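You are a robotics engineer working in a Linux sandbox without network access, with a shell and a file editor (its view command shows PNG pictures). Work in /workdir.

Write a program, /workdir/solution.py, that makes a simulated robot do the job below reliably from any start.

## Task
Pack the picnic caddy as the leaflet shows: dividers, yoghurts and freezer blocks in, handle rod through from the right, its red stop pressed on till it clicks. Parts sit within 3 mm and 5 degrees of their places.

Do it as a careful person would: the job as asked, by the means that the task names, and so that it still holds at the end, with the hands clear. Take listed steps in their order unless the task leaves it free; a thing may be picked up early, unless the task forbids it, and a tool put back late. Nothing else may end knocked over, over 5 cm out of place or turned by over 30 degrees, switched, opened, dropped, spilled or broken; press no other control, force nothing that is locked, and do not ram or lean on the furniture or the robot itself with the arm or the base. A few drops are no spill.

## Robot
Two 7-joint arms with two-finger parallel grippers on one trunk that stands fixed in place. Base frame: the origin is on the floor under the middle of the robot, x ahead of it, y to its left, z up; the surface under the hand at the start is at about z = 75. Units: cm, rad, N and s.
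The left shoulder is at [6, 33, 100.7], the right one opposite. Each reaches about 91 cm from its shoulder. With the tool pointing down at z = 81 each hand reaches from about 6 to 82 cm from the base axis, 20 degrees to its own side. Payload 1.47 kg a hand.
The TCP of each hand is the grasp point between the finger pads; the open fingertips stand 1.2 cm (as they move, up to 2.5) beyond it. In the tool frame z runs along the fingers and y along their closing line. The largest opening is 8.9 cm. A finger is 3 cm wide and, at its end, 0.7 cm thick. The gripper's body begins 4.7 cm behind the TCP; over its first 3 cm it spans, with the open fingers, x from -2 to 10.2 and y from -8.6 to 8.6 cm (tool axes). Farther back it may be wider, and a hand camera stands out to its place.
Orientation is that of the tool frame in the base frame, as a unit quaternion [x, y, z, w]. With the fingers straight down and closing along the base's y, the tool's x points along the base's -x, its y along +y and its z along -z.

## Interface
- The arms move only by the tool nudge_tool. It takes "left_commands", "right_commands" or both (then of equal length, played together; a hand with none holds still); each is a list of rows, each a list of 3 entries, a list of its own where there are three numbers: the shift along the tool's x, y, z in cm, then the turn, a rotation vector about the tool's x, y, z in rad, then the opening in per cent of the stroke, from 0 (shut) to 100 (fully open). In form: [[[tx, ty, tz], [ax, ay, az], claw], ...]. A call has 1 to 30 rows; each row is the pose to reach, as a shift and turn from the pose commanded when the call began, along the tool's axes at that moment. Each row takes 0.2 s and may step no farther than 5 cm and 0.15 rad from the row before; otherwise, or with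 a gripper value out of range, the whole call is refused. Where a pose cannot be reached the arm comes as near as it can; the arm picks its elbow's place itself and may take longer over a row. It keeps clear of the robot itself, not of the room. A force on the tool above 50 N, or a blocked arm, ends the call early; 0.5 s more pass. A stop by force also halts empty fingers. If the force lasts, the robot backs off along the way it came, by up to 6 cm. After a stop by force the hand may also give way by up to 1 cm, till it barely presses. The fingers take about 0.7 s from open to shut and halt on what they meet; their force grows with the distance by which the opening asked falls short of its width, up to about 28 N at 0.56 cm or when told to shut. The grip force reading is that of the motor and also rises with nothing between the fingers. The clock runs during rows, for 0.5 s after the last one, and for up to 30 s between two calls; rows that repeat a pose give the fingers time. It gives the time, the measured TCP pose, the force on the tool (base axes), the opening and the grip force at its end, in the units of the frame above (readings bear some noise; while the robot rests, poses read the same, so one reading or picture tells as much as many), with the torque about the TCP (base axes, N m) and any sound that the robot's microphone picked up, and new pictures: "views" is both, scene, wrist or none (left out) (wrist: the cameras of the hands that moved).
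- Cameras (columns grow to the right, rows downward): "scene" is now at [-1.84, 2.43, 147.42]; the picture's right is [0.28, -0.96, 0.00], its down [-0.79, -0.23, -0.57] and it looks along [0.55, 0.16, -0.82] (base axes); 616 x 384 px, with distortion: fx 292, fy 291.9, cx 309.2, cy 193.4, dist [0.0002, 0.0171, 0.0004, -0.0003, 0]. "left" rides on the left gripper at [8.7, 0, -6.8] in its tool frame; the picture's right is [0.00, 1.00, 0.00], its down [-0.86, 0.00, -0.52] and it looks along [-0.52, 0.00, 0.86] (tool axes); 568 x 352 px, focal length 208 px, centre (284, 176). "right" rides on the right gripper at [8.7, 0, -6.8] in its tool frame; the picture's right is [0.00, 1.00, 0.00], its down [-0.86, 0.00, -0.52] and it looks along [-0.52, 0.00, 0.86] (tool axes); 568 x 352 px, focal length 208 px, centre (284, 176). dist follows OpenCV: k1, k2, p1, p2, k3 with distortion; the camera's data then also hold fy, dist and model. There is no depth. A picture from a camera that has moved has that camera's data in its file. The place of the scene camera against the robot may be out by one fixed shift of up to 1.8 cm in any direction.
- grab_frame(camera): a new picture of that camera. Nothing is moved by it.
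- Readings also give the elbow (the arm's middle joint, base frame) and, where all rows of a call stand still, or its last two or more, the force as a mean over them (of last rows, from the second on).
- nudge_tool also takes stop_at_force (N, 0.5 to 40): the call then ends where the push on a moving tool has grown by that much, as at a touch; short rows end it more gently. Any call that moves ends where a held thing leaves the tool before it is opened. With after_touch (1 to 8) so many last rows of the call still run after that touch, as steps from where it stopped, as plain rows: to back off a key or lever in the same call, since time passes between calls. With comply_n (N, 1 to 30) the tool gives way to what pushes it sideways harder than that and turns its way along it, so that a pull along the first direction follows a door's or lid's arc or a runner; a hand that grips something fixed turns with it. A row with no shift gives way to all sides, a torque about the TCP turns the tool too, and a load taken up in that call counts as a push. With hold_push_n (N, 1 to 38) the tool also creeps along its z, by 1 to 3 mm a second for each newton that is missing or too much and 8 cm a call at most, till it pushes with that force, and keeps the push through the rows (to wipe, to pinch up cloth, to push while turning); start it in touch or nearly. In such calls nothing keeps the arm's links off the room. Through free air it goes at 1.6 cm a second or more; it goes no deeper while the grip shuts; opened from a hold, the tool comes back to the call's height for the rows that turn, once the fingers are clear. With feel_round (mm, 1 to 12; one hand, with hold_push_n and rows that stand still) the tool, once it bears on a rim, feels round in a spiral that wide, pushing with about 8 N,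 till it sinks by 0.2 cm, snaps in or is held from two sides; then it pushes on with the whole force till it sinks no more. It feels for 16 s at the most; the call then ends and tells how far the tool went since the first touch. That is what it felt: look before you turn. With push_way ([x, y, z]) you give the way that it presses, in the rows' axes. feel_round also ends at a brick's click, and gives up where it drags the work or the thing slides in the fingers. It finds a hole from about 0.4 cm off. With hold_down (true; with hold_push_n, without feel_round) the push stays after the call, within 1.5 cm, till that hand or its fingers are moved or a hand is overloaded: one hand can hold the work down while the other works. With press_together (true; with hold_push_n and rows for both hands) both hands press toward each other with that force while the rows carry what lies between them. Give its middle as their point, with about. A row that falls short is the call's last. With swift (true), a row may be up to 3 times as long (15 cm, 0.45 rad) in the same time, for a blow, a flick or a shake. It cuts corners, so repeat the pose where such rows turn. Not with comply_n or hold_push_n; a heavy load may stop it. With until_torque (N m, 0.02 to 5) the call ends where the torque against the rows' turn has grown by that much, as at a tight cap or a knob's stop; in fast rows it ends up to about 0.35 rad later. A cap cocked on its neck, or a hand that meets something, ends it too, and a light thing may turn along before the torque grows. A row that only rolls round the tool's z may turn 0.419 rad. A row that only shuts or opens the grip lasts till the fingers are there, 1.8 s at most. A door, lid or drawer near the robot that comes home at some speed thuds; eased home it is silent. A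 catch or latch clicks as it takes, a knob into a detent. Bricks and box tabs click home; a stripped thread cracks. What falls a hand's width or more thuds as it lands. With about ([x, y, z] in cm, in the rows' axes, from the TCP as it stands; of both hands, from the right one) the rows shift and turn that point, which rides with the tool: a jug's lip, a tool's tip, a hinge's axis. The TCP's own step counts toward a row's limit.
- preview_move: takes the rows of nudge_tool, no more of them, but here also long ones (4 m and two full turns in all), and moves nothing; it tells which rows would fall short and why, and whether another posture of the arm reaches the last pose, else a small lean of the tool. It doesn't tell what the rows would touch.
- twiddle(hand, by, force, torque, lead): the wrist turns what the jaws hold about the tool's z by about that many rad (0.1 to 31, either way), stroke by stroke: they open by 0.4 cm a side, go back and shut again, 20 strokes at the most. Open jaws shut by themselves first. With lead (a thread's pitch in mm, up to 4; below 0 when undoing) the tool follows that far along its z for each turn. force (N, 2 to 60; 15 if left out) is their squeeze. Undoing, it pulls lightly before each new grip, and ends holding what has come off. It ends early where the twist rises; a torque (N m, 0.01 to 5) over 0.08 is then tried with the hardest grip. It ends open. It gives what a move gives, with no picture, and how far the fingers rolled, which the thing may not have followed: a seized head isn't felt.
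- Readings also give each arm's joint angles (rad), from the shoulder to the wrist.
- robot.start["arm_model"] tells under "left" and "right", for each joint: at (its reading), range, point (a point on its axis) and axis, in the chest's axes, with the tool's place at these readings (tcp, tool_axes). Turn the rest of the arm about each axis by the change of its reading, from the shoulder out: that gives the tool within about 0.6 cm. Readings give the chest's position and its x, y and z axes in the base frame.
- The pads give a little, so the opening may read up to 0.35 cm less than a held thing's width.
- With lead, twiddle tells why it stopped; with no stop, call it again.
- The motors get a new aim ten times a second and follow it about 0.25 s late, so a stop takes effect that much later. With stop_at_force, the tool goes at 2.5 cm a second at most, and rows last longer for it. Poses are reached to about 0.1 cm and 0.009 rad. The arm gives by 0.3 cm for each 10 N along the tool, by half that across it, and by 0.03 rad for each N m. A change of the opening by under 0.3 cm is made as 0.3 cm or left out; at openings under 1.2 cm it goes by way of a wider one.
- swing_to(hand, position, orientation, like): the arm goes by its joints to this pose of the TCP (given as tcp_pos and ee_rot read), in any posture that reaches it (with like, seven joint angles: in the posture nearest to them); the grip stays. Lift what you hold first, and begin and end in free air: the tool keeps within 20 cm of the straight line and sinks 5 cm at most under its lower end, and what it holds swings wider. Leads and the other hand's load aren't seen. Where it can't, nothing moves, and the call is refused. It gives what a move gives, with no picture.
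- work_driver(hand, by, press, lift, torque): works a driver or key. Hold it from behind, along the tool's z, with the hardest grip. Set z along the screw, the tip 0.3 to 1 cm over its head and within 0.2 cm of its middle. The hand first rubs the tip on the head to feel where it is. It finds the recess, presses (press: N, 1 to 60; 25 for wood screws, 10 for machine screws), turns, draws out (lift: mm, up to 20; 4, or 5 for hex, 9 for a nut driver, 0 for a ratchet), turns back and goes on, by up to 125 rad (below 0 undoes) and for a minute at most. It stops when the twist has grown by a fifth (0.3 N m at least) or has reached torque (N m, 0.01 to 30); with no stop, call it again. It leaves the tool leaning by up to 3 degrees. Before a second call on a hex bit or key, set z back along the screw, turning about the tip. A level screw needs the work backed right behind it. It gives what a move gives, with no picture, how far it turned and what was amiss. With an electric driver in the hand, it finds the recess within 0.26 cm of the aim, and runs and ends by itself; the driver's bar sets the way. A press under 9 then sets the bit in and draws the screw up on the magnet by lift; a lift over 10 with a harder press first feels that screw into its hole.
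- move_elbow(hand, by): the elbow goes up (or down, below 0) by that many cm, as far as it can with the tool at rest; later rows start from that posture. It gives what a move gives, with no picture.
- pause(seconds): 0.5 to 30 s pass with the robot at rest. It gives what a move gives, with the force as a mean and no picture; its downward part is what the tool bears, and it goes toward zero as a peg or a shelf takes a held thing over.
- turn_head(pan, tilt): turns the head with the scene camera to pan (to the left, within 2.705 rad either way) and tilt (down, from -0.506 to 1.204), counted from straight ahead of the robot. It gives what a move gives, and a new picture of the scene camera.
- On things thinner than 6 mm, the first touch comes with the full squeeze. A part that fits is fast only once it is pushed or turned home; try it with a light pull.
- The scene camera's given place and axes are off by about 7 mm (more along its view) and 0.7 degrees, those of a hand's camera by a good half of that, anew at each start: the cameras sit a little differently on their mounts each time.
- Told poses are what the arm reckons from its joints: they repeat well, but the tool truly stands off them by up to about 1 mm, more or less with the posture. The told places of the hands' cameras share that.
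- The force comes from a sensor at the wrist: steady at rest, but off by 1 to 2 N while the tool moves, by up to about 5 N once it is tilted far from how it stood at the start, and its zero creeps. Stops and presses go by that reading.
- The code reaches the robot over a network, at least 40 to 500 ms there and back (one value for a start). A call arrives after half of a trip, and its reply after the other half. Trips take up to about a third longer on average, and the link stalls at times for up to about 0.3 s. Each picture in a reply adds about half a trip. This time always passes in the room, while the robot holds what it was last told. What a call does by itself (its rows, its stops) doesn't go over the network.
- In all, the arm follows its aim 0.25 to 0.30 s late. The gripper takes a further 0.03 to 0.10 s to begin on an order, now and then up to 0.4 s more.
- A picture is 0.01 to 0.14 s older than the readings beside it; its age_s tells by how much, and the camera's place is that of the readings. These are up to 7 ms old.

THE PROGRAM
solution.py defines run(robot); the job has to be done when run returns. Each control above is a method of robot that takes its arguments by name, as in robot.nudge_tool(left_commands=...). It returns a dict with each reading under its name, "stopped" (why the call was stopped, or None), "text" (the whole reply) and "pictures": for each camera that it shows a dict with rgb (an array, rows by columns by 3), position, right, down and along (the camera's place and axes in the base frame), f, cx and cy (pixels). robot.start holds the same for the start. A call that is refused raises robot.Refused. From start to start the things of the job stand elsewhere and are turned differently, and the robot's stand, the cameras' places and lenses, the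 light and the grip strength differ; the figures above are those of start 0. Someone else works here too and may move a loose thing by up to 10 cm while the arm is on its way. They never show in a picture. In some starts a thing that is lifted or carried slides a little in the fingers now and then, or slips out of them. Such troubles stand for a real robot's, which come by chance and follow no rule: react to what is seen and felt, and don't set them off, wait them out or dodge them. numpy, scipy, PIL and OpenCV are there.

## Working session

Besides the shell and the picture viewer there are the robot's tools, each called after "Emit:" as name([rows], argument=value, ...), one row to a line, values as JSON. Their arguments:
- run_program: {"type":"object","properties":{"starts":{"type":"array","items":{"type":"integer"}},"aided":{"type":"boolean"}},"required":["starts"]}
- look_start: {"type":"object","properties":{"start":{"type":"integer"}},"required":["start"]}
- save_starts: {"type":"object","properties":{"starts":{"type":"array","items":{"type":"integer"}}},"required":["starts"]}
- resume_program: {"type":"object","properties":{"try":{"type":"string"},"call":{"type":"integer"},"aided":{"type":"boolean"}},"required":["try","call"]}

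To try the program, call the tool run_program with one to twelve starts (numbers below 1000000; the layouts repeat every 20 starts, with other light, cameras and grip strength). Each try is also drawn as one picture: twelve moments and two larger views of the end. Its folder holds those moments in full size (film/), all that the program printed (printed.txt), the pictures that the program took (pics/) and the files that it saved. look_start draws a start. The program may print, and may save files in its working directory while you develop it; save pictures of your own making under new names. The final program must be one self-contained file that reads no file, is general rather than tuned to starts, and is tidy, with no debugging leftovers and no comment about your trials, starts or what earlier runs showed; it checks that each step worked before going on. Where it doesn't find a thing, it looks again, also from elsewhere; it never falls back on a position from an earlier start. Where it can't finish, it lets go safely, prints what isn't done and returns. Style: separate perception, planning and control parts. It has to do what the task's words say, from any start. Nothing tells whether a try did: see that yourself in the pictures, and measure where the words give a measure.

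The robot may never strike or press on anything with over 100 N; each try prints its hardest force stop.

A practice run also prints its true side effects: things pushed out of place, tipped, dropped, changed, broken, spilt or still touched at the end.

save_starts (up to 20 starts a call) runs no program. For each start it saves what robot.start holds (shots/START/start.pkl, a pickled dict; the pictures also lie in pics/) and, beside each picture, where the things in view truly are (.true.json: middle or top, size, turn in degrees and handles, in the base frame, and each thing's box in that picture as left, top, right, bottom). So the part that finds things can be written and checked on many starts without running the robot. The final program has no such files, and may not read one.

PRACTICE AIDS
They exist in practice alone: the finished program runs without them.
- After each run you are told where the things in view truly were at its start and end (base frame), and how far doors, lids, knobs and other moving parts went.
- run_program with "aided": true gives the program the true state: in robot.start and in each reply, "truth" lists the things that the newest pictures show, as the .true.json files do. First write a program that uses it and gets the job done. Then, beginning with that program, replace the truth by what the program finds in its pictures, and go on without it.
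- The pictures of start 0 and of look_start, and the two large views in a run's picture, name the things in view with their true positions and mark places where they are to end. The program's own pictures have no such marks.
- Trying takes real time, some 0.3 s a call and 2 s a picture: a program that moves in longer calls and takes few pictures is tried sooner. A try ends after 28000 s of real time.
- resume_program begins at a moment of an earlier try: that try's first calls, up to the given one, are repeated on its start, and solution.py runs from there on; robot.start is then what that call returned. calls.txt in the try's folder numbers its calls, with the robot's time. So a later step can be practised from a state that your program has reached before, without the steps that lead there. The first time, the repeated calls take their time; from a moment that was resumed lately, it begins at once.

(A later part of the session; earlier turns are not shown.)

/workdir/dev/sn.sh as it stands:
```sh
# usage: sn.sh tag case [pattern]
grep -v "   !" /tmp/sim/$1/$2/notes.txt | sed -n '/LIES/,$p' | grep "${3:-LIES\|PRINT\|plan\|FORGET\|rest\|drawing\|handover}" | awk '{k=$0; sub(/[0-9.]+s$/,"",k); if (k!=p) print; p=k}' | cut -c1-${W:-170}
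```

```bash
cd /workdir && ls && wc -l src/*.py && awk 'length>120' src/*.py && bash dev/sn.sh u 1059 | tail -80
```

```text
__pycache__
dev
m0.png
m1.png
m2.png
old
pics
runs
shots
solution.py
src
start0
summ.py
   216 src/a_geom.py
   168 src/b_kit.py
   348 src/c_fit.py
   263 src/d_find.py
   264 src/d_table.py
   220 src/e_plan.py
   435 src/e_ways.py
   123 src/f_arms.py
   229 src/g_pilot.py
   477 src/h_job.py
  2743 total
50 15 LIES table [13.1 16.8  2.2] tilt 90
50 15 FORGET freezer block [ 49.18 -20.38  92.93]
54 19 FORGET grape yoghurt [ 47.6 -21.4  80.3]
62 32   rest grape yoghurt  [ 62.17 -32.3   77.45] [ 0.92  0.4  -0.02] 1.0
62 32   rest freezer block  [60.63 -7.33 77.38] [ 0.72 -0.7   0.  ] 0.96
62 32   plan freezer block 0.34 right [ 38.93 -36.88  80.24] tool z [ 0.  0. -1.] grip [0.  0.  3.4] yaw 92 open 6.04 0.1s
77 62   rest freezer block in caddy [-2.84  2.84  5.55] [0. 0. 1.] 0.99
80 65   plan freezer block 1.05 right [60.63 -7.33 77.38] tool z [-0.01 -0.01 -1.  ] grip [-0.9  0.  -0.8] yaw -44 open 6.04 0.1s
90 84   handover 0.25 [-0.    0.71  0.71] [0.  0.  3.4] [ 0.  0. -1.] 0.3s
111 124   rest freezer block in caddy [ 2.84 -2.84  5.55] [0. 0. 1.] 0.95
124 139   rest freezer block in caddy [ 2.84 -2.84  5.55] [0. 0. 1.] 0.73
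127 142   plan grape yoghurt 0.11 left [ 47.39 -13.82  80.3 ] tool z [ 0. -0. -1.] grip [0.   0.   4.18] yaw 102 open 6.18 1.5s
141 168   rest grape yoghurt in caddy [-8.52  2.84  5.6 ] [ 0. -0.  1.] 0.98
144 170   plan grape yoghurt 0.72 right [ 47.8  -28.98  80.3 ] tool z [-0. -0. -1.] grip [0.39 0.46 4.18] yaw 142 open 6.18 2.2s
158 197   rest grape yoghurt in caddy [2.84 2.84 5.6 ] [ 0. -0.  1.] 0.99
161 199   plan grape yoghurt 2.6 right [ 62.17 -32.3   77.45] tool z [ 0.37  0.16 -0.92] grip [-0.8   0.   -2.57] yaw 24 open 6.18 1.7s
169 216   handover 0.21 [0.   0.84 0.54] [-0.6   0.    4.18] [ 0.  0. -1.] 5.5s
189 259   rest grape yoghurt in caddy [8.52 2.84 5.6 ] [-0. -0.  1.] 0.99
```

```bash
cd /workdir && cat dev/sn.sh; ls /tmp/sim/u/1059* | head; grep 1059 /tmp/sim/u/out.txt; cat /tmp/sim/u/1059*.txt 2>/dev/null | head -120
```

```text
# usage: sn.sh tag case [pattern]
grep -v "   !" /tmp/sim/$1/$2/notes.txt | sed -n '/LIES/,$p' | grep "${3:-LIES\|PRINT\|plan\|FORGET\|rest\|drawing\|handover}" | awk '{k=$0; sub(/[0-9.]+s$/,"",k); if (k!=p) print; p=k}' | cut -c1-${W:-170}
drop.pkl
drop.png
end.png
log.txt
notes.txt
v0045.pkl
v0052.pkl
v0053.pkl
v0054.pkl
v0056.pkl
1059 FAIL L12 s4 freezer block | table [13.1 16.8  2.2] tilt 90 | troubles 1 calls 151 F3 54s ['freezer block']
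```

```bash
cd /workdir && cat src/h_job.py
```

```text
# ======================================================================================
# The job
# ======================================================================================

ATTEMPTS = 8
LEVEL, ACROSS_THE_ROD = [0, 1], [1, 2]
GOOD_FIT, FAIR_FIT = 0.65, 0.85


def succeeds(name, action):
    """Carry out an action; if anything goes wrong, say what."""
    try:
        action()
    except Exception as trouble:
        print(f'{name}: {trouble}')
        return False
    return True


class Job:
    """The leaflet's steps. Each can be taken up again from whatever state the table is in."""

    def __init__(self, robot):
        self.table = Table()
        self.pilot = Pilot(robot, self.table)
        self.vain_looks, self.clearings, self.disturbed = 0, 0, False

    def steps(self):
        """Each step's name, its action, and whether it can be made up for when the packing is checked."""
        return ([('find the kit', self.survey, False), ('turn the label to the front', self.square_caddy, False)]
                + [(f'put in the {kind}', partial(self.put_divider, kind, place), False) for kind, place in DIVIDERS]
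                + [(f'put in the {kind}', partial(self.put_item, kind, place), True) for kind, place in ITEMS]
                + [('put in all yoghurts and freezer blocks', self.inspect, False),
                   ('thread the rod', self.put_rod, False), ('press the stop on', self.put_stop, False),
                   ('check the result', self.check, False)])

    def do(self):
        """Take the steps in order; gives the names of those that aren't done."""
        steps = self.steps()
        while steps and (self.attempt(*steps[0][:2]) or steps[0][2]):
            steps.pop(0)
        self.finish()
        return ([name for name, _, _ in steps]
                or [f'seat the {kind}' for kind, place in PLACES if not self.table.seated(kind, place, 1)])

    def attempt(self, name, step):
        self.clearings = 0
        for _ in range(ATTEMPTS):
            if succeeds(name, step):
                return True
            succeeds('recover', self.recover)
        return False

    def survey(self):
        pilot, table = self.pilot, self.table
        views = pilot.look('scene', *HANDS)
        if self.vain_looks % 3 == 0:
            for view in views:
                balance_white(view)
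        for pan in (0.6, -0.6, 0.1) if self.vain_looks else ():
            views += pilot.glance(pan)
        self.vain_looks += 1
        table.sketch(views)
        views = []
        for hand, tray, shares in (('right', 1, (0.0, 0.3)), ('left', 0, (0.15, 0.65))):
            spot = table.trays[tray].pose[:3, 3]
            spots = [spot + share * (table.caddy.pose[:3, 3] - spot) for share in shares]
            views += pilot.circle(hand, *spots, self.vain_looks - 1)
            pilot.park(hand)
        table.calibrate(views, *pilot.look('scene'))
        self.vain_looks = 0

    def recover(self):
        """After trouble: see what the hands still hold, raise them, and find whatever has moved."""
        pilot, table = self.pilot, self.table
        self.disturbed = True
        if not table.known:
            return
        for hand in HANDS:
            part = table.held_by(hand)
            if part is table.caddy:
                self.drop_off(hand)
            elif part and not pilot.holds(hand):
                table.forget(part, pilot.tools)
                pilot.grip(hand, release_opening(part.kind, inverse(part.pose)))
        for hand in HANDS:
            part = table.held_by(hand)
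            pilot.raise_elbow(hand)
            if not self.threaded(part):
                pilot.rise(hand)
                if part and part.doubts:
                    self.put_back(hand)
                    table.forget(part, None)
        table.review(pilot.look('scene', *HANDS))
        if not any(map(table.held_by, HANDS)):
            self.search()

    def threaded(self, part):
        """Whether a part is the rod, and sticks in the right gable."""
        if not part or part.kind != 'rod':
            return False
        hole = apply(inverse(self.pilot.located(part)), (GABLE_INSIDE + 0.3, 0, HOLE_HEIGHT))
        return np.hypot(*hole[:2]) < 0.8 and ROD_TIP - 0.3 < hole[2] < ROD_END

    def search(self):
        """Look for missing parts: first where they were last seen, then all over the table."""
        table = self.table
        spots = table.clues + [body.pose[:3, 3] for body in (table.caddy, *table.trays) if self.vain_looks < 3]
        table.clues = []
        for spot in spots:
            for part in self.search_round(spot):
                far = np.linalg.norm((part.at()[:3, 3] - spot)[:2]) > 6
                if far and part.support < SURE_SUPPORT and part in table.parts:
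                    table.parts.remove(part)
                    self.search_round(part.at()[:3, 3])
        table.clues = table.clues if table.missing() else []
        self.vain_looks = self.vain_looks + 1 if table.missing() else 0

    def search_round(self, spot):
        """If any part is missing, look all round a spot; gives those that were found."""
        table, known = self.table, list(self.table.parts)
        if table.missing():
            views = self.pilot.circle(nearer_hand(spot), spot, spot, self.vain_looks)
            table.review(views)
            table.add_packed(views)
            table.add_missing(views, fallen=True)
        return [part for part in table.parts if part not in known]

    def square_caddy(self):
        pilot, table, caddy = self.pilot, self.table, self.table.caddy
        if stands_square(table):
            return
        goal = square_place(table)
        cost, way, poses = plan_turn(table, goal, 2.8)
        if cost > 2 * TOO_HARD:
            raise Trouble('no hand can turn the caddy')
        self.put_back(way.hand)
        pilot.park(OTHER[way.hand])
        pilot.pick(way, 2.8)
        pilot.travel(way.hand, thinned([pilot.tools[way.hand]] + [frame @ way.grip for frame in poses], 2.0))
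        pilot.set_down(caddy, goal)
        table.rest(caddy, goal)
        pilot.grip(way.hand, way.opening)
        pilot.rise(way.hand)
        views = pilot.look(way.hand, 'scene')
        table.track(views, caddy)
        table.read_label(views)
        if not stands_square(table):
            raise Trouble('the caddy does not face the front')

    def spare(self, kind):
        if not self.table.spare(kind):
            self.search()
        if not self.table.spare(kind):
            raise Trouble(f'no {kind} was found')
        return self.table.spare(kind)

    def in_hand(self, kind):
        """The part of a kind that is held already, if any; anything else, or in doubt, is put back."""
        for hand in HANDS:
            part = self.table.held_by(hand)
            if part and (part.kind != kind or part.doubts):
                self.put_back(hand)
        return next(filter(holder, self.table.of_kind(kind)), None)

    def take(self, cost, way, what, lift=2.5):
        """Pick a part up; the other hand is parked first, unless it is already up there to watch it go in."""
        if cost > 2 * TOO_HARD:
            raise Trouble(f'there is no way to take the {what}')
        watched = 'divider' in what or what == 'stop'
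        if not watched or self.pilot.tools[OTHER[way.hand]][2, 3] < TABLE_TOP + CADDY_HEIGHT + 3:
            self.pilot.park(OTHER[way.hand])
        self.pilot.pick(way, lift)
        return way.part

    def fetch(self, kind, place):
        """Get a part by its top into a hand that reaches its place; gives the part, and its pose in that place."""
        table, part = self.table, self.in_hand(kind)
        if not part:
            cost, way = plan_fetch(table, self.spare(kind), place)
            if cost > TOO_HARD and 'divider' not in kind and way and stands(way.part.at()):
                self.set_aside(self.take(*plan_lift(table, [way.part], any_grips(kind)), kind))
                cost, way = plan_fetch(table, [way.part], place)
            elif way:
                self.make_room(way.part, cost)
            part = self.take(cost, way, kind)
        if part.pose[2, 2] > -0.7:
            self.hand_over(part, place)
        return part, plan_delivery(table, part.carrier, part, place, inverse(part.pose))[1]

    def take_handle_part(self, part):
        cost, way = plan_lift(self.table, [part], working_grips(part.kind))
        self.make_room(part, cost)
        return self.take(cost, way, part.kind)

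    def make_room(self, part, cost):
        """If the best grip on a part costs too much, set something aside or nudge the part into the open."""
        if cost < AWKWARD + 2 * self.clearings:
            return
        (clearing, way), (nudging, nudge) = plan_clearing(self.table, part), plan_nudge(self.table, part)
        if min(clearing, nudging) < min(cost, TOO_HARD):
            self.clearings += 1
            part.doubts += 1
            if clearing < max(nudging, AWKWARD):
                self.take(clearing, way, way.part.kind).doubts += 1
                self.set_aside(way.part)
            else:
                self.pilot.nudge(*nudge)
            raise Trouble(f'room had to be made round the {part.kind}')

    def hand_over(self, part, place):
        """Pass a part that is held by its side to the other hand, which takes it by its top."""
        pilot, giver = self.pilot, part.carrier
        cost, frame, grip = plan_handover(self.table, part, place)
        if cost > min(AWKWARD + 2 * self.clearings, TOO_HARD):
            self.clearings += 1
            self.set_aside(part)
            self.table.forget(part, None)
            raise Trouble(f'the {part.kind} has to be taken anew')
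        pilot.park(OTHER[giver])
        pilot.fly(giver, pilot.above(giver, frame @ inverse(part.pose)))
        pilot.take_over(part, OTHER[giver], grip, 3.5)
        pilot.park(giver)

    def set_aside(self, part):
        cost, frame = plan_setting_aside(self.table, part)
        self.pilot.put_down(part, frame if cost < 2 * TOO_HARD else part.origin)

    def put_divider(self, kind, place):
        pilot, table = self.pilot, self.table
        if table.seated(kind, place, 1):
            return
        if not table.packed():
            self.square_caddy()
        part, place = self.fetch(kind, place)
        hand, hover = part.carrier, shift(z=WALL_TOP - FLOOR_TOP + 0.35) @ place
        pilot.fly(hand, pilot.above(hand, pilot.holding(part, place @ turn(Z, 18 * (kind == 'long divider')))))
        x = place[0, 3] + 2.0 * SIDES[hand] * (kind == 'long divider')
        pilot.watch(OTHER[hand], (x + 19 * SIDES[hand], -19, 25), (x, 0, 6))
        table.track(pilot.look(*HANDS), table.caddy, part)
        # The long divider only just fits between the gables: it goes down askew and is turned square below.
        near = shift(z=0.9) @ hover @ turn(Z, 18 * (kind == 'long divider'))
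        if pilot.feel(hand, pilot.holding(part, near), 6, 0.5):
            raise Trouble('it met something over the caddy')
        if kind == 'long divider':
            pilot.align(part, near, LEVEL, 0.15, 1)
            pilot.feel(hand, pilot.holding(part, hover), 6, 0.5)
        if not any(self.slide_in(part, hover @ change, place) for change in probing(kind)[:15]):
            part.doubts += 1
            raise Trouble('it does not go into its grooves')
        part.pose = inverse(pilot.tools[hand]) @ table.caddy.pose @ place
        pilot.let_go(part)
        table.track(pilot.look(*HANDS), table.caddy, part)

    def slide_in(self, part, aim, place):
        """Lower a divider from a pose over its grooves; if it meets something, raise it again and tell so."""
        pilot, hand = self.pilot, part.carrier
        pilot.align(part, aim, LEVEL, 0.05, 3)
        top, floor = pilot.tools[hand], pilot.holding(part, place)[2, 3]
        bottom = moved(top, (floor - 0.4 - top[2, 3]) * Z)
        if not pilot.feel(hand, moved(top, -0.95 * Z), 3, 0.08):
            pilot.feel(hand, bottom, 5, 0.17)
        if 0.3 < pilot.tools[hand][2, 3] - floor < 2.0:
            pilot.feel(hand, bottom, 12, 0.12)
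        if pilot.tools[hand][2, 3] - floor < 0.3:
            return True
        pilot.go(hand, top, 0.5)
        return False

    def put_item(self, kind, place):
        pilot, table = self.pilot, self.table
        if not table.seated(kind, place, 4):
            part, place = self.fetch(kind, place)
            hand, before = part.carrier, part.pose
            pilot.fly(hand, pilot.above(hand, pilot.holding(part, place)))
            if table.confirm(pilot.look(hand), table.caddy, part) or slide(part, before) > 0.3:
                pilot.watch(OTHER[hand], place[:3, 3] + (19 * SIDES[hand], -19, 22), place[:3, 3] + 11 * Z)
                table.track(pilot.look(*HANDS), table.caddy, part)
            # Unless it has clearly slid, it was seen better before it was gripped.
            if slide(part, before) < 0.35:
                part.pose = before
            else:
                pilot.go(hand, pilot.above(hand, pilot.holding(part, place)))
            self.stand_in(part, place)
        while self.correct(kind, place):
            pass
        if not table.seated(kind, place, 4):
            raise Trouble('it does not stand in its compartment')

    def correct(self, kind, place):
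        """Lift an item that is a little off its place and set it down again, a few times at most; tells if so."""
        table, part = self.table, self.table.seated(kind, place, 4)
        if not part or part.corrections > 2 or table.seated(kind, place, GOOD_FIT):
            return False
        part.corrections += 1
        place = min((place @ turn(Z, yaw) for yaw in spins(kind)), key=lambda option: gap(option, part.pose)[1])
        cost, way = plan_pick(table, [part], [table.caddy.pose @ place])
        if cost < TOO_HARD:
            self.stand_in(self.take(cost, way, kind, 0.6), place)
        return cost < TOO_HARD

    def stand_in(self, part, place):
        pilot, hand = self.pilot, part.carrier
        pilot.set_down(part, self.table.caddy.pose @ place)
        pilot.let_go(part)
        self.table.track(pilot.look(hand), self.table.caddy, part)

    def look_over(self, hand, limit):
        """Look at the caddy from all sides; tells whether every item sits within a limit of misfit."""
        table, middle = self.table, self.table.caddy.pose[:3, 3]
        table.review(self.pilot.circle(hand, middle, middle), from_above=True)
        self.disturbed = False
        return all(table.seated(kind, place, limit) for kind, place in ITEMS)

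    def check(self, limit=1):
        hand = nearer_hand(self.table.caddy.pose[:3, 3])
        self.pilot.park(OTHER[hand])
        return self.look_over(hand, limit)

    def inspect(self):
        """Put right whatever item is off its place; once the rod is in, the fingers have no room for that."""
        for limit in (GOOD_FIT, GOOD_FIT, FAIR_FIT):
            if self.check(limit):
                return
            for kind, place in ITEMS:
                self.put_item(kind, place)

    def put_rod(self):
        """The right hand starts the rod; the left takes it on between the gables and brings it home."""
        pilot, table, caddy = self.pilot, self.table, self.table.caddy
        if table.seated('rod', ROD_HOME, 1.3):
            return
        rod = self.in_hand('rod') or (table.of_kind('rod') or self.spare('rod'))[0]
        if self.threaded(rod) and not holder(rod):
            choices = {'left': rod_grips('left', (ROD_TIP + 4.5, -6.5)), 'right': rod_grips('right', (5.5, 8, 10.3))}
            self.take(*plan_lift(table, [rod], choices), 'rod', 0)
        if not self.threaded(rod):
            self.fetch_rod(rod)
            if self.disturbed and not self.look_over('left', FAIR_FIT):
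                self.put_back('right')
                self.inspect()
                rod = self.spare('rod')[0]
                self.fetch_rod(rod)
            pilot.watch('left', (11, -18, 28), (15, 0, 13))
            self.thread(rod, CADDY_HALF_LENGTH, CADDY_HALF_LENGTH - 3)
        if rod.carrier == 'right':
            pilot.align(rod, rod_place(self.tip(rod)), ACROSS_THE_ROD, 0.15, 1)
            onward = rod_place(CADDY_HALF_LENGTH + 2.7 + ROD_TIP - inverse(rod.pose)[2, 3])
            grip = rod_grip('left', ROD_TIP + 4.5)
            pilot.fly('left', pilot.above('left', caddy.pose @ shift(-4, 0, 4) @ onward @ grip))
            pilot.feel('right', pilot.holding(rod, onward), 9, 0.5)
            pilot.take_over(rod, 'left', grip)
        pilot.watch('right', (12, -21, 24), (-5, 0, 12))
        self.thread(rod, -GABLE_INSIDE, ROD_HOME[0, 3] + ROD_TIP - 0.5)
        pilot.let_go(rod, WIDTHS['rod'] + 1.5)
        table.track(pilot.look(*HANDS), caddy, rod)
        if not table.seated('rod', ROD_HOME, 1.3):
            raise Trouble('it is not all the way in')

    def fetch_rod(self, rod):
        """Bring the rod before the right gable in the right hand, by way of the left one if need be.

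        From then on, the place to put it back to is the empty right tray.
        """
        pilot, table = self.pilot, self.table
        if not holder(rod):
            self.take_handle_part(rod)
        if rod.carrier == 'left':
            meeting = pose(meeting_point(table), table.caddy.pose @ turn(Y, 90))
            pilot.fly('left', pilot.above('left', meeting @ inverse(rod.pose)))
            pilot.take_over(rod, 'right', rod_grip('right', ROD_NECK - 1.8))
        rod.origin = table.trays[1].pose @ shift(z=TRAY_FLOOR + 1.0) @ turn(Y, 90)
        pilot.fly('right', pilot.holding(rod, rod_place(CADDY_HALF_LENGTH + 3)))

    def tip(self, rod):
        return apply(self.pilot.located(rod), ROD_TIP * Z)[0]

    def thread(self, rod, face, end):
        """Bring the rod's tip through the hole in a gable's face, toward an end; both are given by their x."""
        pilot, hand = self.pilot, rod.carrier
        for _ in range(4):
            pilot.align(rod, rod_place(face + 0.6), ACROSS_THE_ROD, 0.1, 4)
            pilot.feel(hand, pilot.holding(rod, rod_place(end)), 5, 0.17)
            if self.tip(rod) < end + 0.9:
                return
            pilot.go(hand, pilot.holding(rod, rod_place(face + 0.6)), 0.5)
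        raise Trouble('its tip does not go through the hole')

    def put_stop(self):
        """The left hand sets the stop on the rod's tip and presses it on; the right backs the rod."""
        pilot, table = self.pilot, self.table
        stop = table.seated('stop', STOP_HOME, 4) or self.fetch_stop()
        if holder(stop):
            pilot.fly('left', pilot.holding(stop, stop_place(4)))
            pilot.watch('right', (-3, -20, 23), (-14, 0, 13))
            pilot.align(stop, stop_place(2.5), ACROSS_THE_ROD, 0.1, 3)
        self.bear_on('right', table.of_kind('rod')[0].pose[0, 3] + ROD_END)
        if holder(stop):
            self.start_stop(stop)
        self.bear_on('left', stop.shape.high[2] - stop.pose[0, 3])
        self.press()

    def fetch_stop(self):
        stop = self.in_hand('stop')
        if not stop:
            stop = self.take_handle_part(self.spare('stop')[0])
            stop.pose = spun(stop.pose, -Z)
        return stop

    def start_stop(self, stop):
        """Slide the stop over the rod's tip, up to its catch, and leave it there.

        Its distance from the hand that backs the rod tells whether it went on.
        """
        pilot, caddy = self.pilot, self.table.caddy
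        self.table.track(pilot.look(*HANDS), caddy)
        before = pilot.holding(stop, stop_place(1.8))
        pilot.go('left', before, 1.0)
        met = pilot.feel('left', pilot.holding(stop, stop_place(-1.2)), 6, 0.12)
        span = (pilot.tools['right'] - stop.at(pilot.tools))[:3, 3] @ caddy.pose[:3, 0] - PAD_HALF_WIDTH
        if not met or span > ROD_HOME[0, 3] + ROD_END - STOP_HOME[0, 3] + 0.62:
            pilot.go('left', before, 0.5)
            raise Trouble('it does not go onto the rod')
        pilot.let_go(stop, WIDTHS['stop'] + 1.5, -4 * caddy.pose[:3, 0] + 2 * Z)
        stop.pose = STOP_HOME

    def bear_on(self, hand, distance):
        """Set the side of the shut fingers against the end of the handle that is this far from the middle."""
        pilot, side = self.pilot, -SIDES[hand]
        spot = side * (distance + PAD_HALF_WIDTH), 0, HOLE_HEIGHT + 1.0
        touch = self.table.caddy.pose @ pointing(spot, 90 + 90 * side)
        pilot.grip(hand, 0)
        pilot.fly(hand, touch @ shift(1.5))
        if not pilot.feel(hand, touch @ shift(-0.8), 2.5, 0.1):
            raise Trouble(f'the {hand} hand does not meet the end of the handle')

    def press(self):
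        """Press stop and rod together between the hands till the stop clicks."""
        pilot, way = self.pilot, 0.0
        pilot.clicked = False
        while not pilot.clicked and way < 3.5 and max(np.linalg.norm(pilot.force(hand)) for hand in HANDS) < 41:
            if pilot.advance_both(0.15):
                way = 0.0
                break
            way += 0.15
        pilot.advance_both(-way - 1.2)
        if not pilot.clicked:
            raise Trouble('it did not click')

    def finish(self):
        """Put down whatever is still held, and take the hands away."""
        for action, hand in product((self.put_back, self.drop_off, self.withdraw), HANDS):
            succeeds('clear up', partial(action, hand))

    def put_back(self, hand):
        pilot, part = self.pilot, self.table.held_by(hand)
        if part and pilot.holds(hand) and not self.threaded(part):
            pilot.put_down(part, part.origin)

    def drop_off(self, hand):
        """Lower what could not be put back till something bears it, and let go."""
        pilot, part = self.pilot, self.table.held_by(hand)
        if part:
            if pilot.holds(hand):
                pilot.feel(hand, moved(pilot.tools[hand], (TABLE_TOP - pilot.tools[hand][2, 3]) * Z), 4, 0.3)
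            pilot.let_go(part)

    def withdraw(self, hand):
        if self.table.caddy and not self.table.held_by(hand):
            self.pilot.park(hand)


def run(robot):
    undone = Job(robot).do()
    print('Not done: ' + '; '.join(undone) if undone else 'The caddy is packed.')
```

```bash
cd /workdir && cat /tmp/sim/u/1059/log.txt | tail -20; grep -v "   !" /tmp/sim/u/1059/notes.txt | cut -c1-170 | sed -n 1,70p; cat dev/batch.sh
```

```text
173 nudge_tool 227.9 {} ('L', 20, [44.36, 15.0, 102.73], [4.4, 33.0, 130.4], [0, 0, 0], np.float64(-2.011), 6.38, [0.0, 0.0, 0.0]) 
174 grab_frame 227.9 {'camera': 'left'} 
175 grab_frame 227.9 {'camera': 'right'} 
176 nudge_tool 228.9 {} ('L', 3, [44.33, 12.91, 101.43], [4.4, 33.1, 130.4], [0, 0, 0], np.float64(-1.963), 6.38, [0.0, 0.0, 0.0]) 
177 nudge_tool 231.2 {'stop_at_force': 7} ('L', 10, [44.33, 9.82, 99.45], [5.5, 33.1, 130.5], [0, 0, 0], np.float64(-1.954), 6.38, [0.0, 0.0, 0.0]) 
178 nudge_tool 232.0 {} ('L', 2, [44.33, 9.82, 99.45], [5.5, 33.1, 130.5], [0, 0, 0], np.float64(-1.954), 4.64, [0.0, -0.0, -0.0]) 
179 nudge_tool 232.8 {} ('R', 2, [44.36, 3.91, 95.91], [11.2, -30.1, 129.9], [0, 0, 0], np.float64(1.239), 6.31, [0.0, 0.0, 0.0]) 
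180 nudge_tool 234.1 {} ('R', 5, [44.36, -1.15, 99.13], [8.1, -32.2, 130.4], [0, 0, 0], np.float64(1.257), 6.31, [0.0, 0.0, 0.0]) 
181 nudge_tool 238.1 {} ('R', 18, [43.62, -21.21, 102.02], [1.4, -33.4, 130.1], [0, 0, 0], np.float64(0.004), 6.31, [0.0, 0.0, 0.0]) 
182 nudge_tool 241.1 {} ('R', 13, [43.1, -35.0, 104.0], [0.5, -32.7, 130.0], [0, 0, 0], np.float64(-1.047), 6.31, [0.0, 0.0, 0.0]) 
183 nudge_tool 244.8 {} ('L', 17, [47.64, 5.31, 101.45], [8.6, 31.9, 130.4], [0, 0, 0], np.float64(0.151), 4.64, [0.0, -0.0, -1.2]) 
184 nudge_tool 248.8 {} ('L', 18, [51.17, 0.52, 101.74], [16.5, 25.5, 127.6], [0, 0, 0], np.float64(2.185), 4.64, [0.0, 0.0, -1.2]) 
185 grab_frame 248.8 {'camera': 'left'} 
186 nudge_tool 249.5 {} ('L', 2, [51.17, 0.55, 101.74], [16.5, 25.5, 127.6], [0, 0, 0], np.float64(2.182), 4.64, [0.0, 0.0, -1.2]) 
187 nudge_tool 255.9 {'stop_at_force': 5} ('L', 30, [51.17, 0.55, 86.83], [18.9, 23.7, 125.9], [0, 0, 0], np.float64(2.182), 4.64, [0.0, -0.0, -1.2]) 
188 nudge_tool 256.7 {'stop_at_force': 5} ('L', 2, [51.17, 0.55, 85.84], [19.2, 23.5, 125.7], [0, 0, 0], np.float64(2.182), 4.64, [0.0, -0.0, -1.2]) 
189 nudge_tool 259.1 {'stop_at_force': 4} ('L', 17, [51.18, 0.54, 84.76], [19.6, 23.3, 125.4], [0, 0, 0], np.float64(2.182), 4.64, [0.1, -0.2, 0.0]) STOP
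190 nudge_tool 259.9 {} ('L', 2, [51.17, 0.54, 84.76], [19.6, 23.3, 125.4], [0, 0, 0], np.float64(2.182), 4.93, [0.0, 0.0, 0.0]) 
191 nudge_tool 261.4 {} ('L', 6, [51.17, 0.54, 89.69], [18.2, 24.2, 126.4], [0, 0, 0], np.float64(2.182), 4.93, [0.0, 0.0, 0.0]) 
192 grab_frame 261.4 {'camera': 'left'} 
41 0 STEP put in the freezer block
41 0   plan freezer block 0.34 right [ 48.1 -36.6  80.2] tool z [ 0.  0. -1.] grip [0.  0.  3.4] yaw 92 open 6.04 0.2s
45 7   see r | freezer block s1.00 d0.04/0.1 err[-0.01 -0.02 -0.01] tilt 0
47 10   feel right 7 False short [-0.    0.01  0.  ] [0. 0. 0.]
48 11   grip right freezer block asked 0 got 4.34 0
50 13 DROP [35.79  0.63 20.34]
50 15 PRINT put in the freezer block: the right hand fell short by 32.0 cm (the held thing left the tool)
50 15 LIES table [13.1 16.8  2.2] tilt 90
50 15 RECOVER
50 15 FORGET freezer block [ 49.18 -20.38  92.93]
54 19   see s+l+r | caddy s0.99 d0.10/0.1 err[-0.04 -0.08  0.03] tilt 0
54 19   see s+l+r | rod s0.96 d0.03/0.0 err[0.02 0.01 0.01] tilt 90 | grape yoghurt s1.00 d0.09/0.0 err[0.01 0.03 0.  ] tilt 0 | grape yoghurt s0.38 d0.00/0.0 err[ 0.22 -
54 19 FORGET grape yoghurt [ 47.6 -21.4  80.3]
62 32   see r+r+r+r | caddy s0.99 d0.06/0.1 err[-0.01 -0.03  0.04] tilt 0
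62 32   see r+r+r+r | grape yoghurt s0.94 d0.02/0.0 err[ 0.01  0.01 -0.  ] tilt 0 | grape yoghurt s0.96 d0.01/0.0 err[ 0.    0.02 -0.  ] tilt 0 | orange yoghurt s0.90 d0.
62 32   rest grape yoghurt  [ 62.17 -32.3   77.45] [ 0.92  0.4  -0.02] 1.0
62 32   rest freezer block  [60.63 -7.33 77.38] [ 0.72 -0.7   0.  ] 0.96
62 32   plan freezer block 0.34 right [ 38.93 -36.88  80.24] tool z [ 0.  0. -1.] grip [0.  0.  3.4] yaw 92 open 6.04 0.1s
67 41   see r | freezer block s1.00 d0.05/0.4 err[ 0.   -0.03  0.02] tilt 0
69 45   feel right 7 False short [ 0.    0.   -0.01] [0. 0. 0.]
70 46   grip right freezer block asked 0 got 4.34 0
74 54   see r | caddy s1.00 d0.05/0.2 err[0.   0.01 0.05] tilt 0 | freezer block@r s0.99 d0.02/0.4 err[ 0.   -0.02  0.04] tilt 0
76 60   feel right 5 False short [ 0.   -0.01  0.  ] [ 0.  -0.  -1.4]
77 62   feel right 4 True short [0.   0.   0.96] [-0.6 -0.   0. ]
77 62   foot fr r -0.002 0.002 tcp -0.003 -0.003
77 62   rest freezer block in caddy [-2.84  2.84  5.55] [0. 0. 1.] 0.99
80 65   see r | caddy s1.00 d0.03/0.1 err[ 0.02 -0.02  0.05] tilt 0 | freezer block s1.00 d0.05/0.2 err[ 0.   -0.02  0.06] tilt 0
80 65 STEP put in the freezer block
80 65   plan freezer block 1.05 right [60.63 -7.33 77.38] tool z [-0.01 -0.01 -1.  ] grip [-0.9  0.  -0.8] yaw -44 open 6.04 0.1s
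80 65   plan freezer block 1.05 right [60.63 -7.33 77.38] tool z [-0.01 -0.01 -1.  ] grip [-0.9  0.  -0.8] yaw -44 open 6.04 0.3s
86 78   see r | freezer block s0.98 d0.14/0.2 err[ 0.59 -0.6   0.16] tilt 90
88 82   feel right 7 False short [-0.  0. -0.] [0. 0. 0.]
89 83   grip right freezer block asked 0 got 4.36 0
90 84   handover 0.25 [-0.    0.71  0.71] [0.  0.  3.4] [ 0.  0. -1.] 0.3s
98 99   see l+r | freezer block@r s0.99 d0.15/0.4 err[0.01 0.62 0.65] tilt 135
100 103   feel left 7 False short [-0. -0. -0.] [0. 0. 0.]
101 104   grip left freezer block asked 0 got 4.34 0
108 118   see l | caddy s0.99 d0.03/0.1 err[0.01 0.01 0.03] tilt 0 | freezer block@l s0.95 d0.04/0.1 err[ 0.03 -0.01  0.93] tilt 180
110 123   feel left 5 False short [-0.    0.01  0.  ] [-0.   0.  -1.4]
111 124   feel left 4 True short [-0.   -0.    1.87] [ 0. -0.  0.]
111 124   foot fr l -0.002 0.0 tcp -0.002 0.001
111 124   rest freezer block in caddy [ 2.84 -2.84  5.55] [0. 0. 1.] 0.95
114 127   see l | caddy s0.96 d0.01/0.0 err[0.   0.01 0.03] tilt 0 | freezer block s0.75 d0.09/3.3 err[ 0.05 -0.07  0.03] tilt 180
118 132   see l | caddy s0.96 d0.01/0.0 err[0.01 0.01 0.02] tilt 0 | freezer block s0.73 d0.04/1.6 err[ 0.04 -0.11  0.03] tilt 180
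120 135   feel left 7 False short [-0. -0.  0.] [0. 0. 0.]
121 136   grip left freezer block asked 0 got 4.42 0
124 139   feel left 4 True short [-0.   -0.    1.01] [-0.1 -0.   0. ]
124 139   foot fr l 0.001 0.002 tcp -0.004 0.002
124 139   rest freezer block in caddy [ 2.84 -2.84  5.55] [0. 0. 1.] 0.73
127 142   see l | caddy s0.98 d0.01/0.1 err[ 0.   -0.    0.02] tilt 0 | freezer block s0.73 d0.09/2.4 err[ 0.05 -0.08  0.02] tilt 180
127 142 STEP put in the grape yoghurt
127 142   plan grape yoghurt 0.11 left [ 47.39 -13.82  80.3 ] tool z [ 0. -0. -1.] grip [0.   0.   4.18] yaw 102 open 6.18 1.5s
131 149   see l | grape yoghurt s0.94 d0.01/0.0 err[ 0.01  0.   -0.  ] tilt 0
133 152   feel left 7 False short [0.01 0.   0.01] [0. 0. 0.]
134 153   grip left grape yoghurt asked 4.15 got 4.67 0
137 158   see l | caddy s1.00 d0.05/0.0 err[0.   0.04 0.02] tilt 0 | grape yoghurt@l s0.98 d0.01/0.1 err[ 0.    0.01 -0.01] tilt 0
140 166   feel left 5 False short [-0.    0.    0.01] [ 0.   0.  -1.2]
141 168   feel left 4 True short [-0.    0.01  0.96] [-0.  0.  0.]
141 168   foot gr l -0.007 -0.001 tcp -0.011 0.001
141 168   rest grape yoghurt in caddy [-8.52  2.84  5.6 ] [ 0. -0.  1.] 0.98
144 170   see l | caddy s0.94 d0.00/0.1 err[0.   0.05 0.02] tilt 0 | grape yoghurt s0.90 d0.03/0.1 err[-0.02  0.01  0.  ] tilt 0
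144 170 STEP put in the grape yoghurt
144 170   plan grape yoghurt 0.72 right [ 47.8  -28.98  80.3 ] tool z [-0. -0. -1.] grip [0.39 0.46 4.18] yaw 142 open 6.18 2.2s
148 178   see r | grape yoghurt s0.97 d0.02/0.0 err[-0.02  0.02 -0.  ] tilt 0
150 181   feel right 7 False short [-0. -0. -0.] [0. 0. 0.]
151 182   grip right grape yoghurt asked 4.15 got 4.67 0
155 189   see r | caddy s0.98 d0.04/0.1 err[0.01 0.01 0.02] tilt 0 | grape yoghurt@r s0.99 d0.03/0.2 err[-0.01  0.   -0.  ] tilt 0
157 195   feel right 5 False short [-0.    0.   -0.01] [-0.   0.  -1.2]
158 197   feel right 4 True short [0.01 0.   0.97] [ 0.1 -0.   0. ]
158 197   foot gr r -0.004 0.0 tcp 0.003 -0.006
# usage: batch.sh tag cases...
export OMP_NUM_THREADS=1 OPENBLAS_NUM_THREADS=1
tag=$1; shift; mkdir -p /tmp/sim/$tag; rm -rf /tmp/sim/$tag/src; cp -r /workdir/src /tmp/sim/$tag/src; export SRC=/tmp/sim/$tag/src/
echo "$@" | tr ' ' '\n' | xargs -P2 -n1 python /workdir/dev/drops.py $tag > /tmp/sim/$tag/out.txt 2>&1
awk '{print $2}' /tmp/sim/$tag/out.txt | sort | uniq -c | tr '\n' ' '
```

View /tmp/sim/u/1059/end.png

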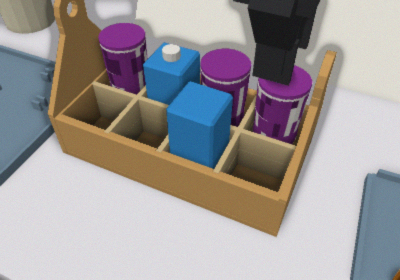

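```bash
cd /workdir && cat src/d_table.py
```

```text
# ======================================================================================
# Perception: the state of the table
# ======================================================================================

REACHABLE = ((22, -70), (72, 70))
TABLE_FRONT = 13
HELD = spreads(0.15, 0.1, 0.15, 0.6, 1.5, 0.6)
SEATED = spreads(0.04, 0.04, 0.02, 0.2, 0.2, 0.3)
THREADED = spreads(0.6, 0.04, 0.02, 0.2, 0.2, 0.2)


def label_score(views, frame, bodies):
    """How much the front wall of a caddy at this pose looks like the label; 0.2 where it isn't seen."""
    points = apply(frame, box(np.linspace(-3.5, 3.5, 8), (-CADDY_HALF_WIDTH - 0.1,), np.linspace(2.3, 3.8, 4)))
    total, weight = 0.2 * 0.05, 0.05
    for view in views:
        pixels, inside = view.project(points)
        toward = view.camera[:3, 3] - points
        area = np.maximum(0, unit(toward) @ -frame[:3, 1] - 0.15) * 30 ** 2 / (toward ** 2).sum(1)
        area *= inside & ~hidden(view, points, bodies)
        total += np.mean(area * sample(view.likeness('label'), pixels[None])[0])
        weight += np.mean(area)
    return total / weight


def aim_roughly(view, bodies):
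    """Turn a camera on its mount till known bodies fall on their colours."""
    slides = np.stack(np.meshgrid(*[np.arange(-24, 25)] * 2), -1).reshape(-1, 1, 2)
    pixels = {body: view.project(apply(body.at(), filling(body.shape, 100)))[0] for body in bodies}
    scores = sum(sample(view.likeness(body.kind), pixels[body] + slides).mean(1) for body in bodies)
    across, down = slides[scores.argmax(), 0] / view.focal
    view.mount.error = view.mount.error @ pose(matrix=rotation((down, -across, 0)))


def misfit(kind, frame, place):
    """How far a pose is off a part's place, in units of the 3 mm and 5 degrees that are allowed."""
    offset = inverse(place) @ frame
    angle = angle_between(offset[:3, 2], Z)
    if 'divider' in kind or kind == 'freezer block':
        angle = np.hypot(angle, wrap(yaw_of(offset), 180 if 'divider' in kind else 90))
    return float(max(np.linalg.norm(offset[:3, 3]) / 0.3, angle / 5))


def slide(body, before):
    """How far either end of a body lies from where it was with another pose."""
    ends = [body.shape.low * Z, body.shape.high * Z]
    return float(np.abs(apply(before, ends) - apply(body.pose, ends)).max())


def in_grooves(kind, frame):
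    """The place of a divider that stands so near to it that it has to be in those grooves; else None."""
    return next((place for other, place in DIVIDERS
                 if other == kind and misfit(kind, frame, place) < 3 and abs(frame[2, 3] - place[2, 3]) < 0.3), None)


def play(body):
    """How far a body may be from where it is thought to be."""
    if body.carrier in HANDS:
        return HELD
    if body.carrier and body.kind == 'rod' and misfit('rod', body.pose, ROD_HOME) < 4:
        return THREADED
    return SEATED if body.carrier and in_grooves(body.kind, body.pose) is not None else RESTING


class Table:
    """What the pictures have shown of the two trays, the caddy and the parts."""

    def __init__(self):
        self.mounts = {hand: Mount(spreads(0.4, 0.4, 0.5, 0.6, 0.6, 0.6)) for hand in HANDS}
        self.mounts['scene'] = Mount(spreads(1.2, 1.2, 1.2, 0.8, 0.8, 0.8))
        self.trays, self.caddy, self.parts = [], None, []
        self.known, self.clues, self.failed_grips = False, [], []

    @property
    def bodies(self):
        return [*self.trays, *filter(None, [self.caddy]), *self.parts]

    @property
    def frame(self):
        """On the table midway between the trays, with x toward the right one and y to the back."""
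        left, right = (tray.pose[:3, 3] for tray in self.trays)
        return flat(*(left + right)[:2] / 2, TABLE_TOP, heading(right - left))

    @property
    def half_gap(self):
        return gap(*(tray.pose for tray in self.trays))[0] / 2 - SHAPES['tray'].high[0]

    def area(self, beyond, front, back):
        """Corners of the area that reaches so far beyond the trays' inner edges, and around their middles."""
        half = self.half_gap + beyond
        corners = apply(self.frame, box((-half, half), (-front, back), (0,)))[:, :2]
        return corners.min(0), corners.max(0)

    def obstacles(self, *apart_from):
        """The resting bodies, and the room kept for the leaflet and whatever else stands at the back."""
        fixtures = [Body('backdrop', self.frame), Body('clips', self.trays[0].pose)]
        return [body for body in self.bodies if body not in apart_from and not holder(body)] + fixtures

    def of_kind(self, kind):
        return [part for part in self.parts if part.kind == kind]

    def missing(self):
        return [kind for kind, count in COUNTS.items() if len(self.of_kind(kind)) < count]

    def packed(self):
        return [part for part in self.parts if part.carrier is self.caddy]

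    def held_by(self, hand):
        return next((body for body in self.bodies if body.carrier == hand), None)

    def seated(self, kind, place, limit):
        """The part of a kind that sits at a place in the caddy, within a limit of misfit."""
        return next((part for part in self.of_kind(kind)
                     if part.carrier is self.caddy and misfit(kind, part.pose, place) < limit), None)

    def spare(self, kind):
        """The parts of a kind that are neither held nor in one of their places."""
        placed = [self.seated(kind, place, 1 if 'divider' in kind else 4) for other, place in PLACES if other == kind]
        return [part for part in self.of_kind(kind) if part not in placed and not holder(part)]

    def rest(self, part, frame):
        """Note that a body rests at a pose in the base frame; in the caddy it moves with that."""
        if part is self.caddy:
            part.pose, part.carrier = flat(*frame[:2, 3], TABLE_TOP, yaw_of(frame)), None
            return
        local = inverse(self.caddy.pose) @ frame
        reach = CADDY_HALF_LENGTH + ROD_END * (local[2, 3] > 12)
        inside = (np.abs(local[:2, 3]) < [reach, CADDY_HALF_WIDTH]).all()
        place = in_grooves(part.kind, local)
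        part.pose, part.carrier = (local if place is None else place, self.caddy) if inside else (frame, None)

    def forget(self, part, tools):
        self.parts.remove(part)
        self.clues.append(part.at(tools)[:3, 3])

    def sketch(self, views):
        """Roughly place the trays, and the caddy between them."""
        frames = [frame for _, frame in candidates(Evidence('tray', views, []), REACHABLE, 6)]
        frames = frames[:1] + [frame for frame in frames if gap(frame, frames[0])[0] > 40][:1]
        if len(frames) < 2:
            raise Trouble('the two trays were not found')
        self.trays = [Body('tray', pose(frame[:3, 3], frame @ turn(Z, 180 * (frame[1, 0] > 0))))
                      for frame in sorted(frames, key=lambda frame: -frame[1, 3])]
        self.caddy = Body('caddy', self.spot_caddy(views))

    def spot_caddy(self, views):
        others = [part for part in self.parts if part.carrier is not self.caddy]
        found = candidates(Evidence('caddy', views, others), self.area(0, 8, 17), 1)
        if not found:
            raise Trouble('the caddy was not found')
        return found[0][1]

    def calibrate(self, views, scene):
        """From views all round: find everything, and with it how each camera sits on its mount."""
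        mounts = [self.mounts[hand] for hand in HANDS]
        self.parts = []
        self.sketch(views + [scene])
        fit(views, {body: RESTING for body in self.bodies}, [], mounts, (12, 8, 6, 4, 3, 2))
        for _ in range(2):
            self.add_missing(views)
            fit(views, {body: RESTING if stands(body.pose) else PROPPED for body in [self.caddy, *self.parts]},
                self.trays, mounts, (4, 3, 2, 1.5))
        if self.caddy.support < LEAST_SUPPORT:
            raise Trouble('the caddy was not seen clearly')
        aim_roughly(scene, self.bodies)
        fit([scene], {body: SEATED for body in self.bodies}, [], [scene.mount], (5, 4, 3, 2, 2))
        self.read_label(views + [scene])
        self.known = True

    def read_label(self, views):
        """Tell the empty caddy's front from its back."""
        self.caddy.pose = max((self.caddy.pose, self.caddy.pose @ turn(Z, 180)),
                              key=lambda frame: label_score(views, frame, self.bodies))

    def add_packed(self, views):
        """Find missing parts that are in their places in the caddy."""
        for kind, place in PLACES:
            if kind in self.missing() and not self.seated(kind, place, 4):
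                part = best_fit(kind, self.caddy.pose @ place, views, self.bodies, RESTING)
                there = misfit(kind, inverse(self.caddy.pose) @ part.pose, place) < 4
                enough = SURE_SUPPORT if 'divider' in kind else CLEAR_SUPPORT
                if there and part.shown and part.support > enough and near_by(views, part):
                    self.parts.append(part)
                    self.rest(part, self.squared(part))

    def add_missing(self, views, fallen=False):
        """Find parts that are missing: those that rest in the usual way, and if asked those that have fallen."""
        corners = apply(self.caddy.pose, self.caddy.shape.skeleton)[:, :2]
        floors = [(self.area(37, TABLE_FRONT, 19), TABLE_TOP)]
        floors += [((corners.min(0), corners.max(0)), TABLE_TOP + level) for level in (5.1, 10.1)]
        for kind in self.missing():
            count = COUNTS[kind] - len(self.of_kind(kind))
            for part in find(kind, views, self.area(37, TABLE_FRONT, 17), self.bodies, count, floors * fallen,
                             lambda body: near_by(views, body) and self.bears(body)):
                self.parts.append(part)
                self.rest(part, self.squared(part))

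    def bears(self, body):
        """Whether a body would be on the table or on something else, rather than in the air."""
        points = apply(body.pose, body.shape.skeleton)
        gaps = [other.shape.depth(apply(inverse(other.at()), points)).min() for other in self.obstacles()]
        over_the_table = (inverse(self.frame) @ body.pose)[1, 3] > -TABLE_FRONT
        return over_the_table and min(points[:, 2].min() - TABLE_TOP, *gaps) < 0.9

    def squared(self, part):
        """A part's pose with a set spin: for a standing yoghurt or block nearest to the trays', for the rod x down."""
        if part.kind == 'rod':
            return spun(part.pose, -Z)
        if part.kind not in dict(ITEMS) or not stands(part.pose):
            return part.pose
        off = yaw_of(part.pose) - yaw_of(self.trays[1].pose)
        return part.pose @ turn(Z, wrap(off, 90) - off if part.kind == 'freezer block' else -off)

    def confirm(self, views, *bodies):
        """Follow bodies that are about where they were thought to be; gives those that aren't.

        One that seems to have moved has to be seen more clearly.
        """
        free = {body: play(body) for body in bodies}
        if self.caddy in bodies:
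            free = {**dict.fromkeys(self.packed(), SEATED), **free}
        before = {body: body.pose for body in free}
        fit(views, free, self.bodies, reaches=(4, 3, 2, 1.5))
        for body in bodies:
            boxed_in = body.carrier is self.caddy and body.kind != 'rod'
            enough = CLEAR_SUPPORT if boxed_in else AMPLE_SUPPORT
            if body.shown and body.support < enough and free[body] is not SEATED:
                others = [other for other in self.bodies if other is not body]
                try_around(views, body, before[body], others, play(body), 0.1)
        astray = [body for body in bodies
                  if body.support < (CLEAR_SUPPORT if gap(before[body], body.pose)[0] > 1 else LEAST_SUPPORT)]
        for body in set(bodies) - set(astray):
            body.doubts = 0
        for body in free:
            if body in astray or free[body] is SEATED:
                body.pose = before[body]
        return astray

    def track(self, views, *bodies):
        astray = self.confirm(views, *bodies)
        for body in astray:
            body.doubts += 1
        if astray:
            raise Trouble(f'the {astray[0].kind} is not where it was')

    def review(self, views, from_above=False):
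        """Check all that the views show: follow the caddy wherever it went, forget parts that are gone.

        Items in their compartments are judged only from above, unless they are in doubt.
        """
        if self.confirm(views, self.caddy) and self.caddy.shown:
            frame = self.spot_caddy(views)
            self.caddy.pose = min((frame, frame @ turn(Z, 180)), key=lambda option: gap(option, self.caddy.pose)[1])
            self.confirm(views, self.caddy)
        for part in [part for part in self.parts if part.doubts and not part.carrier]:
            self.forget(part, None)
        settled = [] if from_above else [self.seated(kind, place, 4) for kind, place in ITEMS]
        resting = [part for part in self.parts if not holder(part) and near_by(views, part)
                   and (part.doubts or play(part) is not SEATED and part not in settled)]
        for part in self.confirm(views, *resting):
            if part.shown:
                self.forget(part, None)
```

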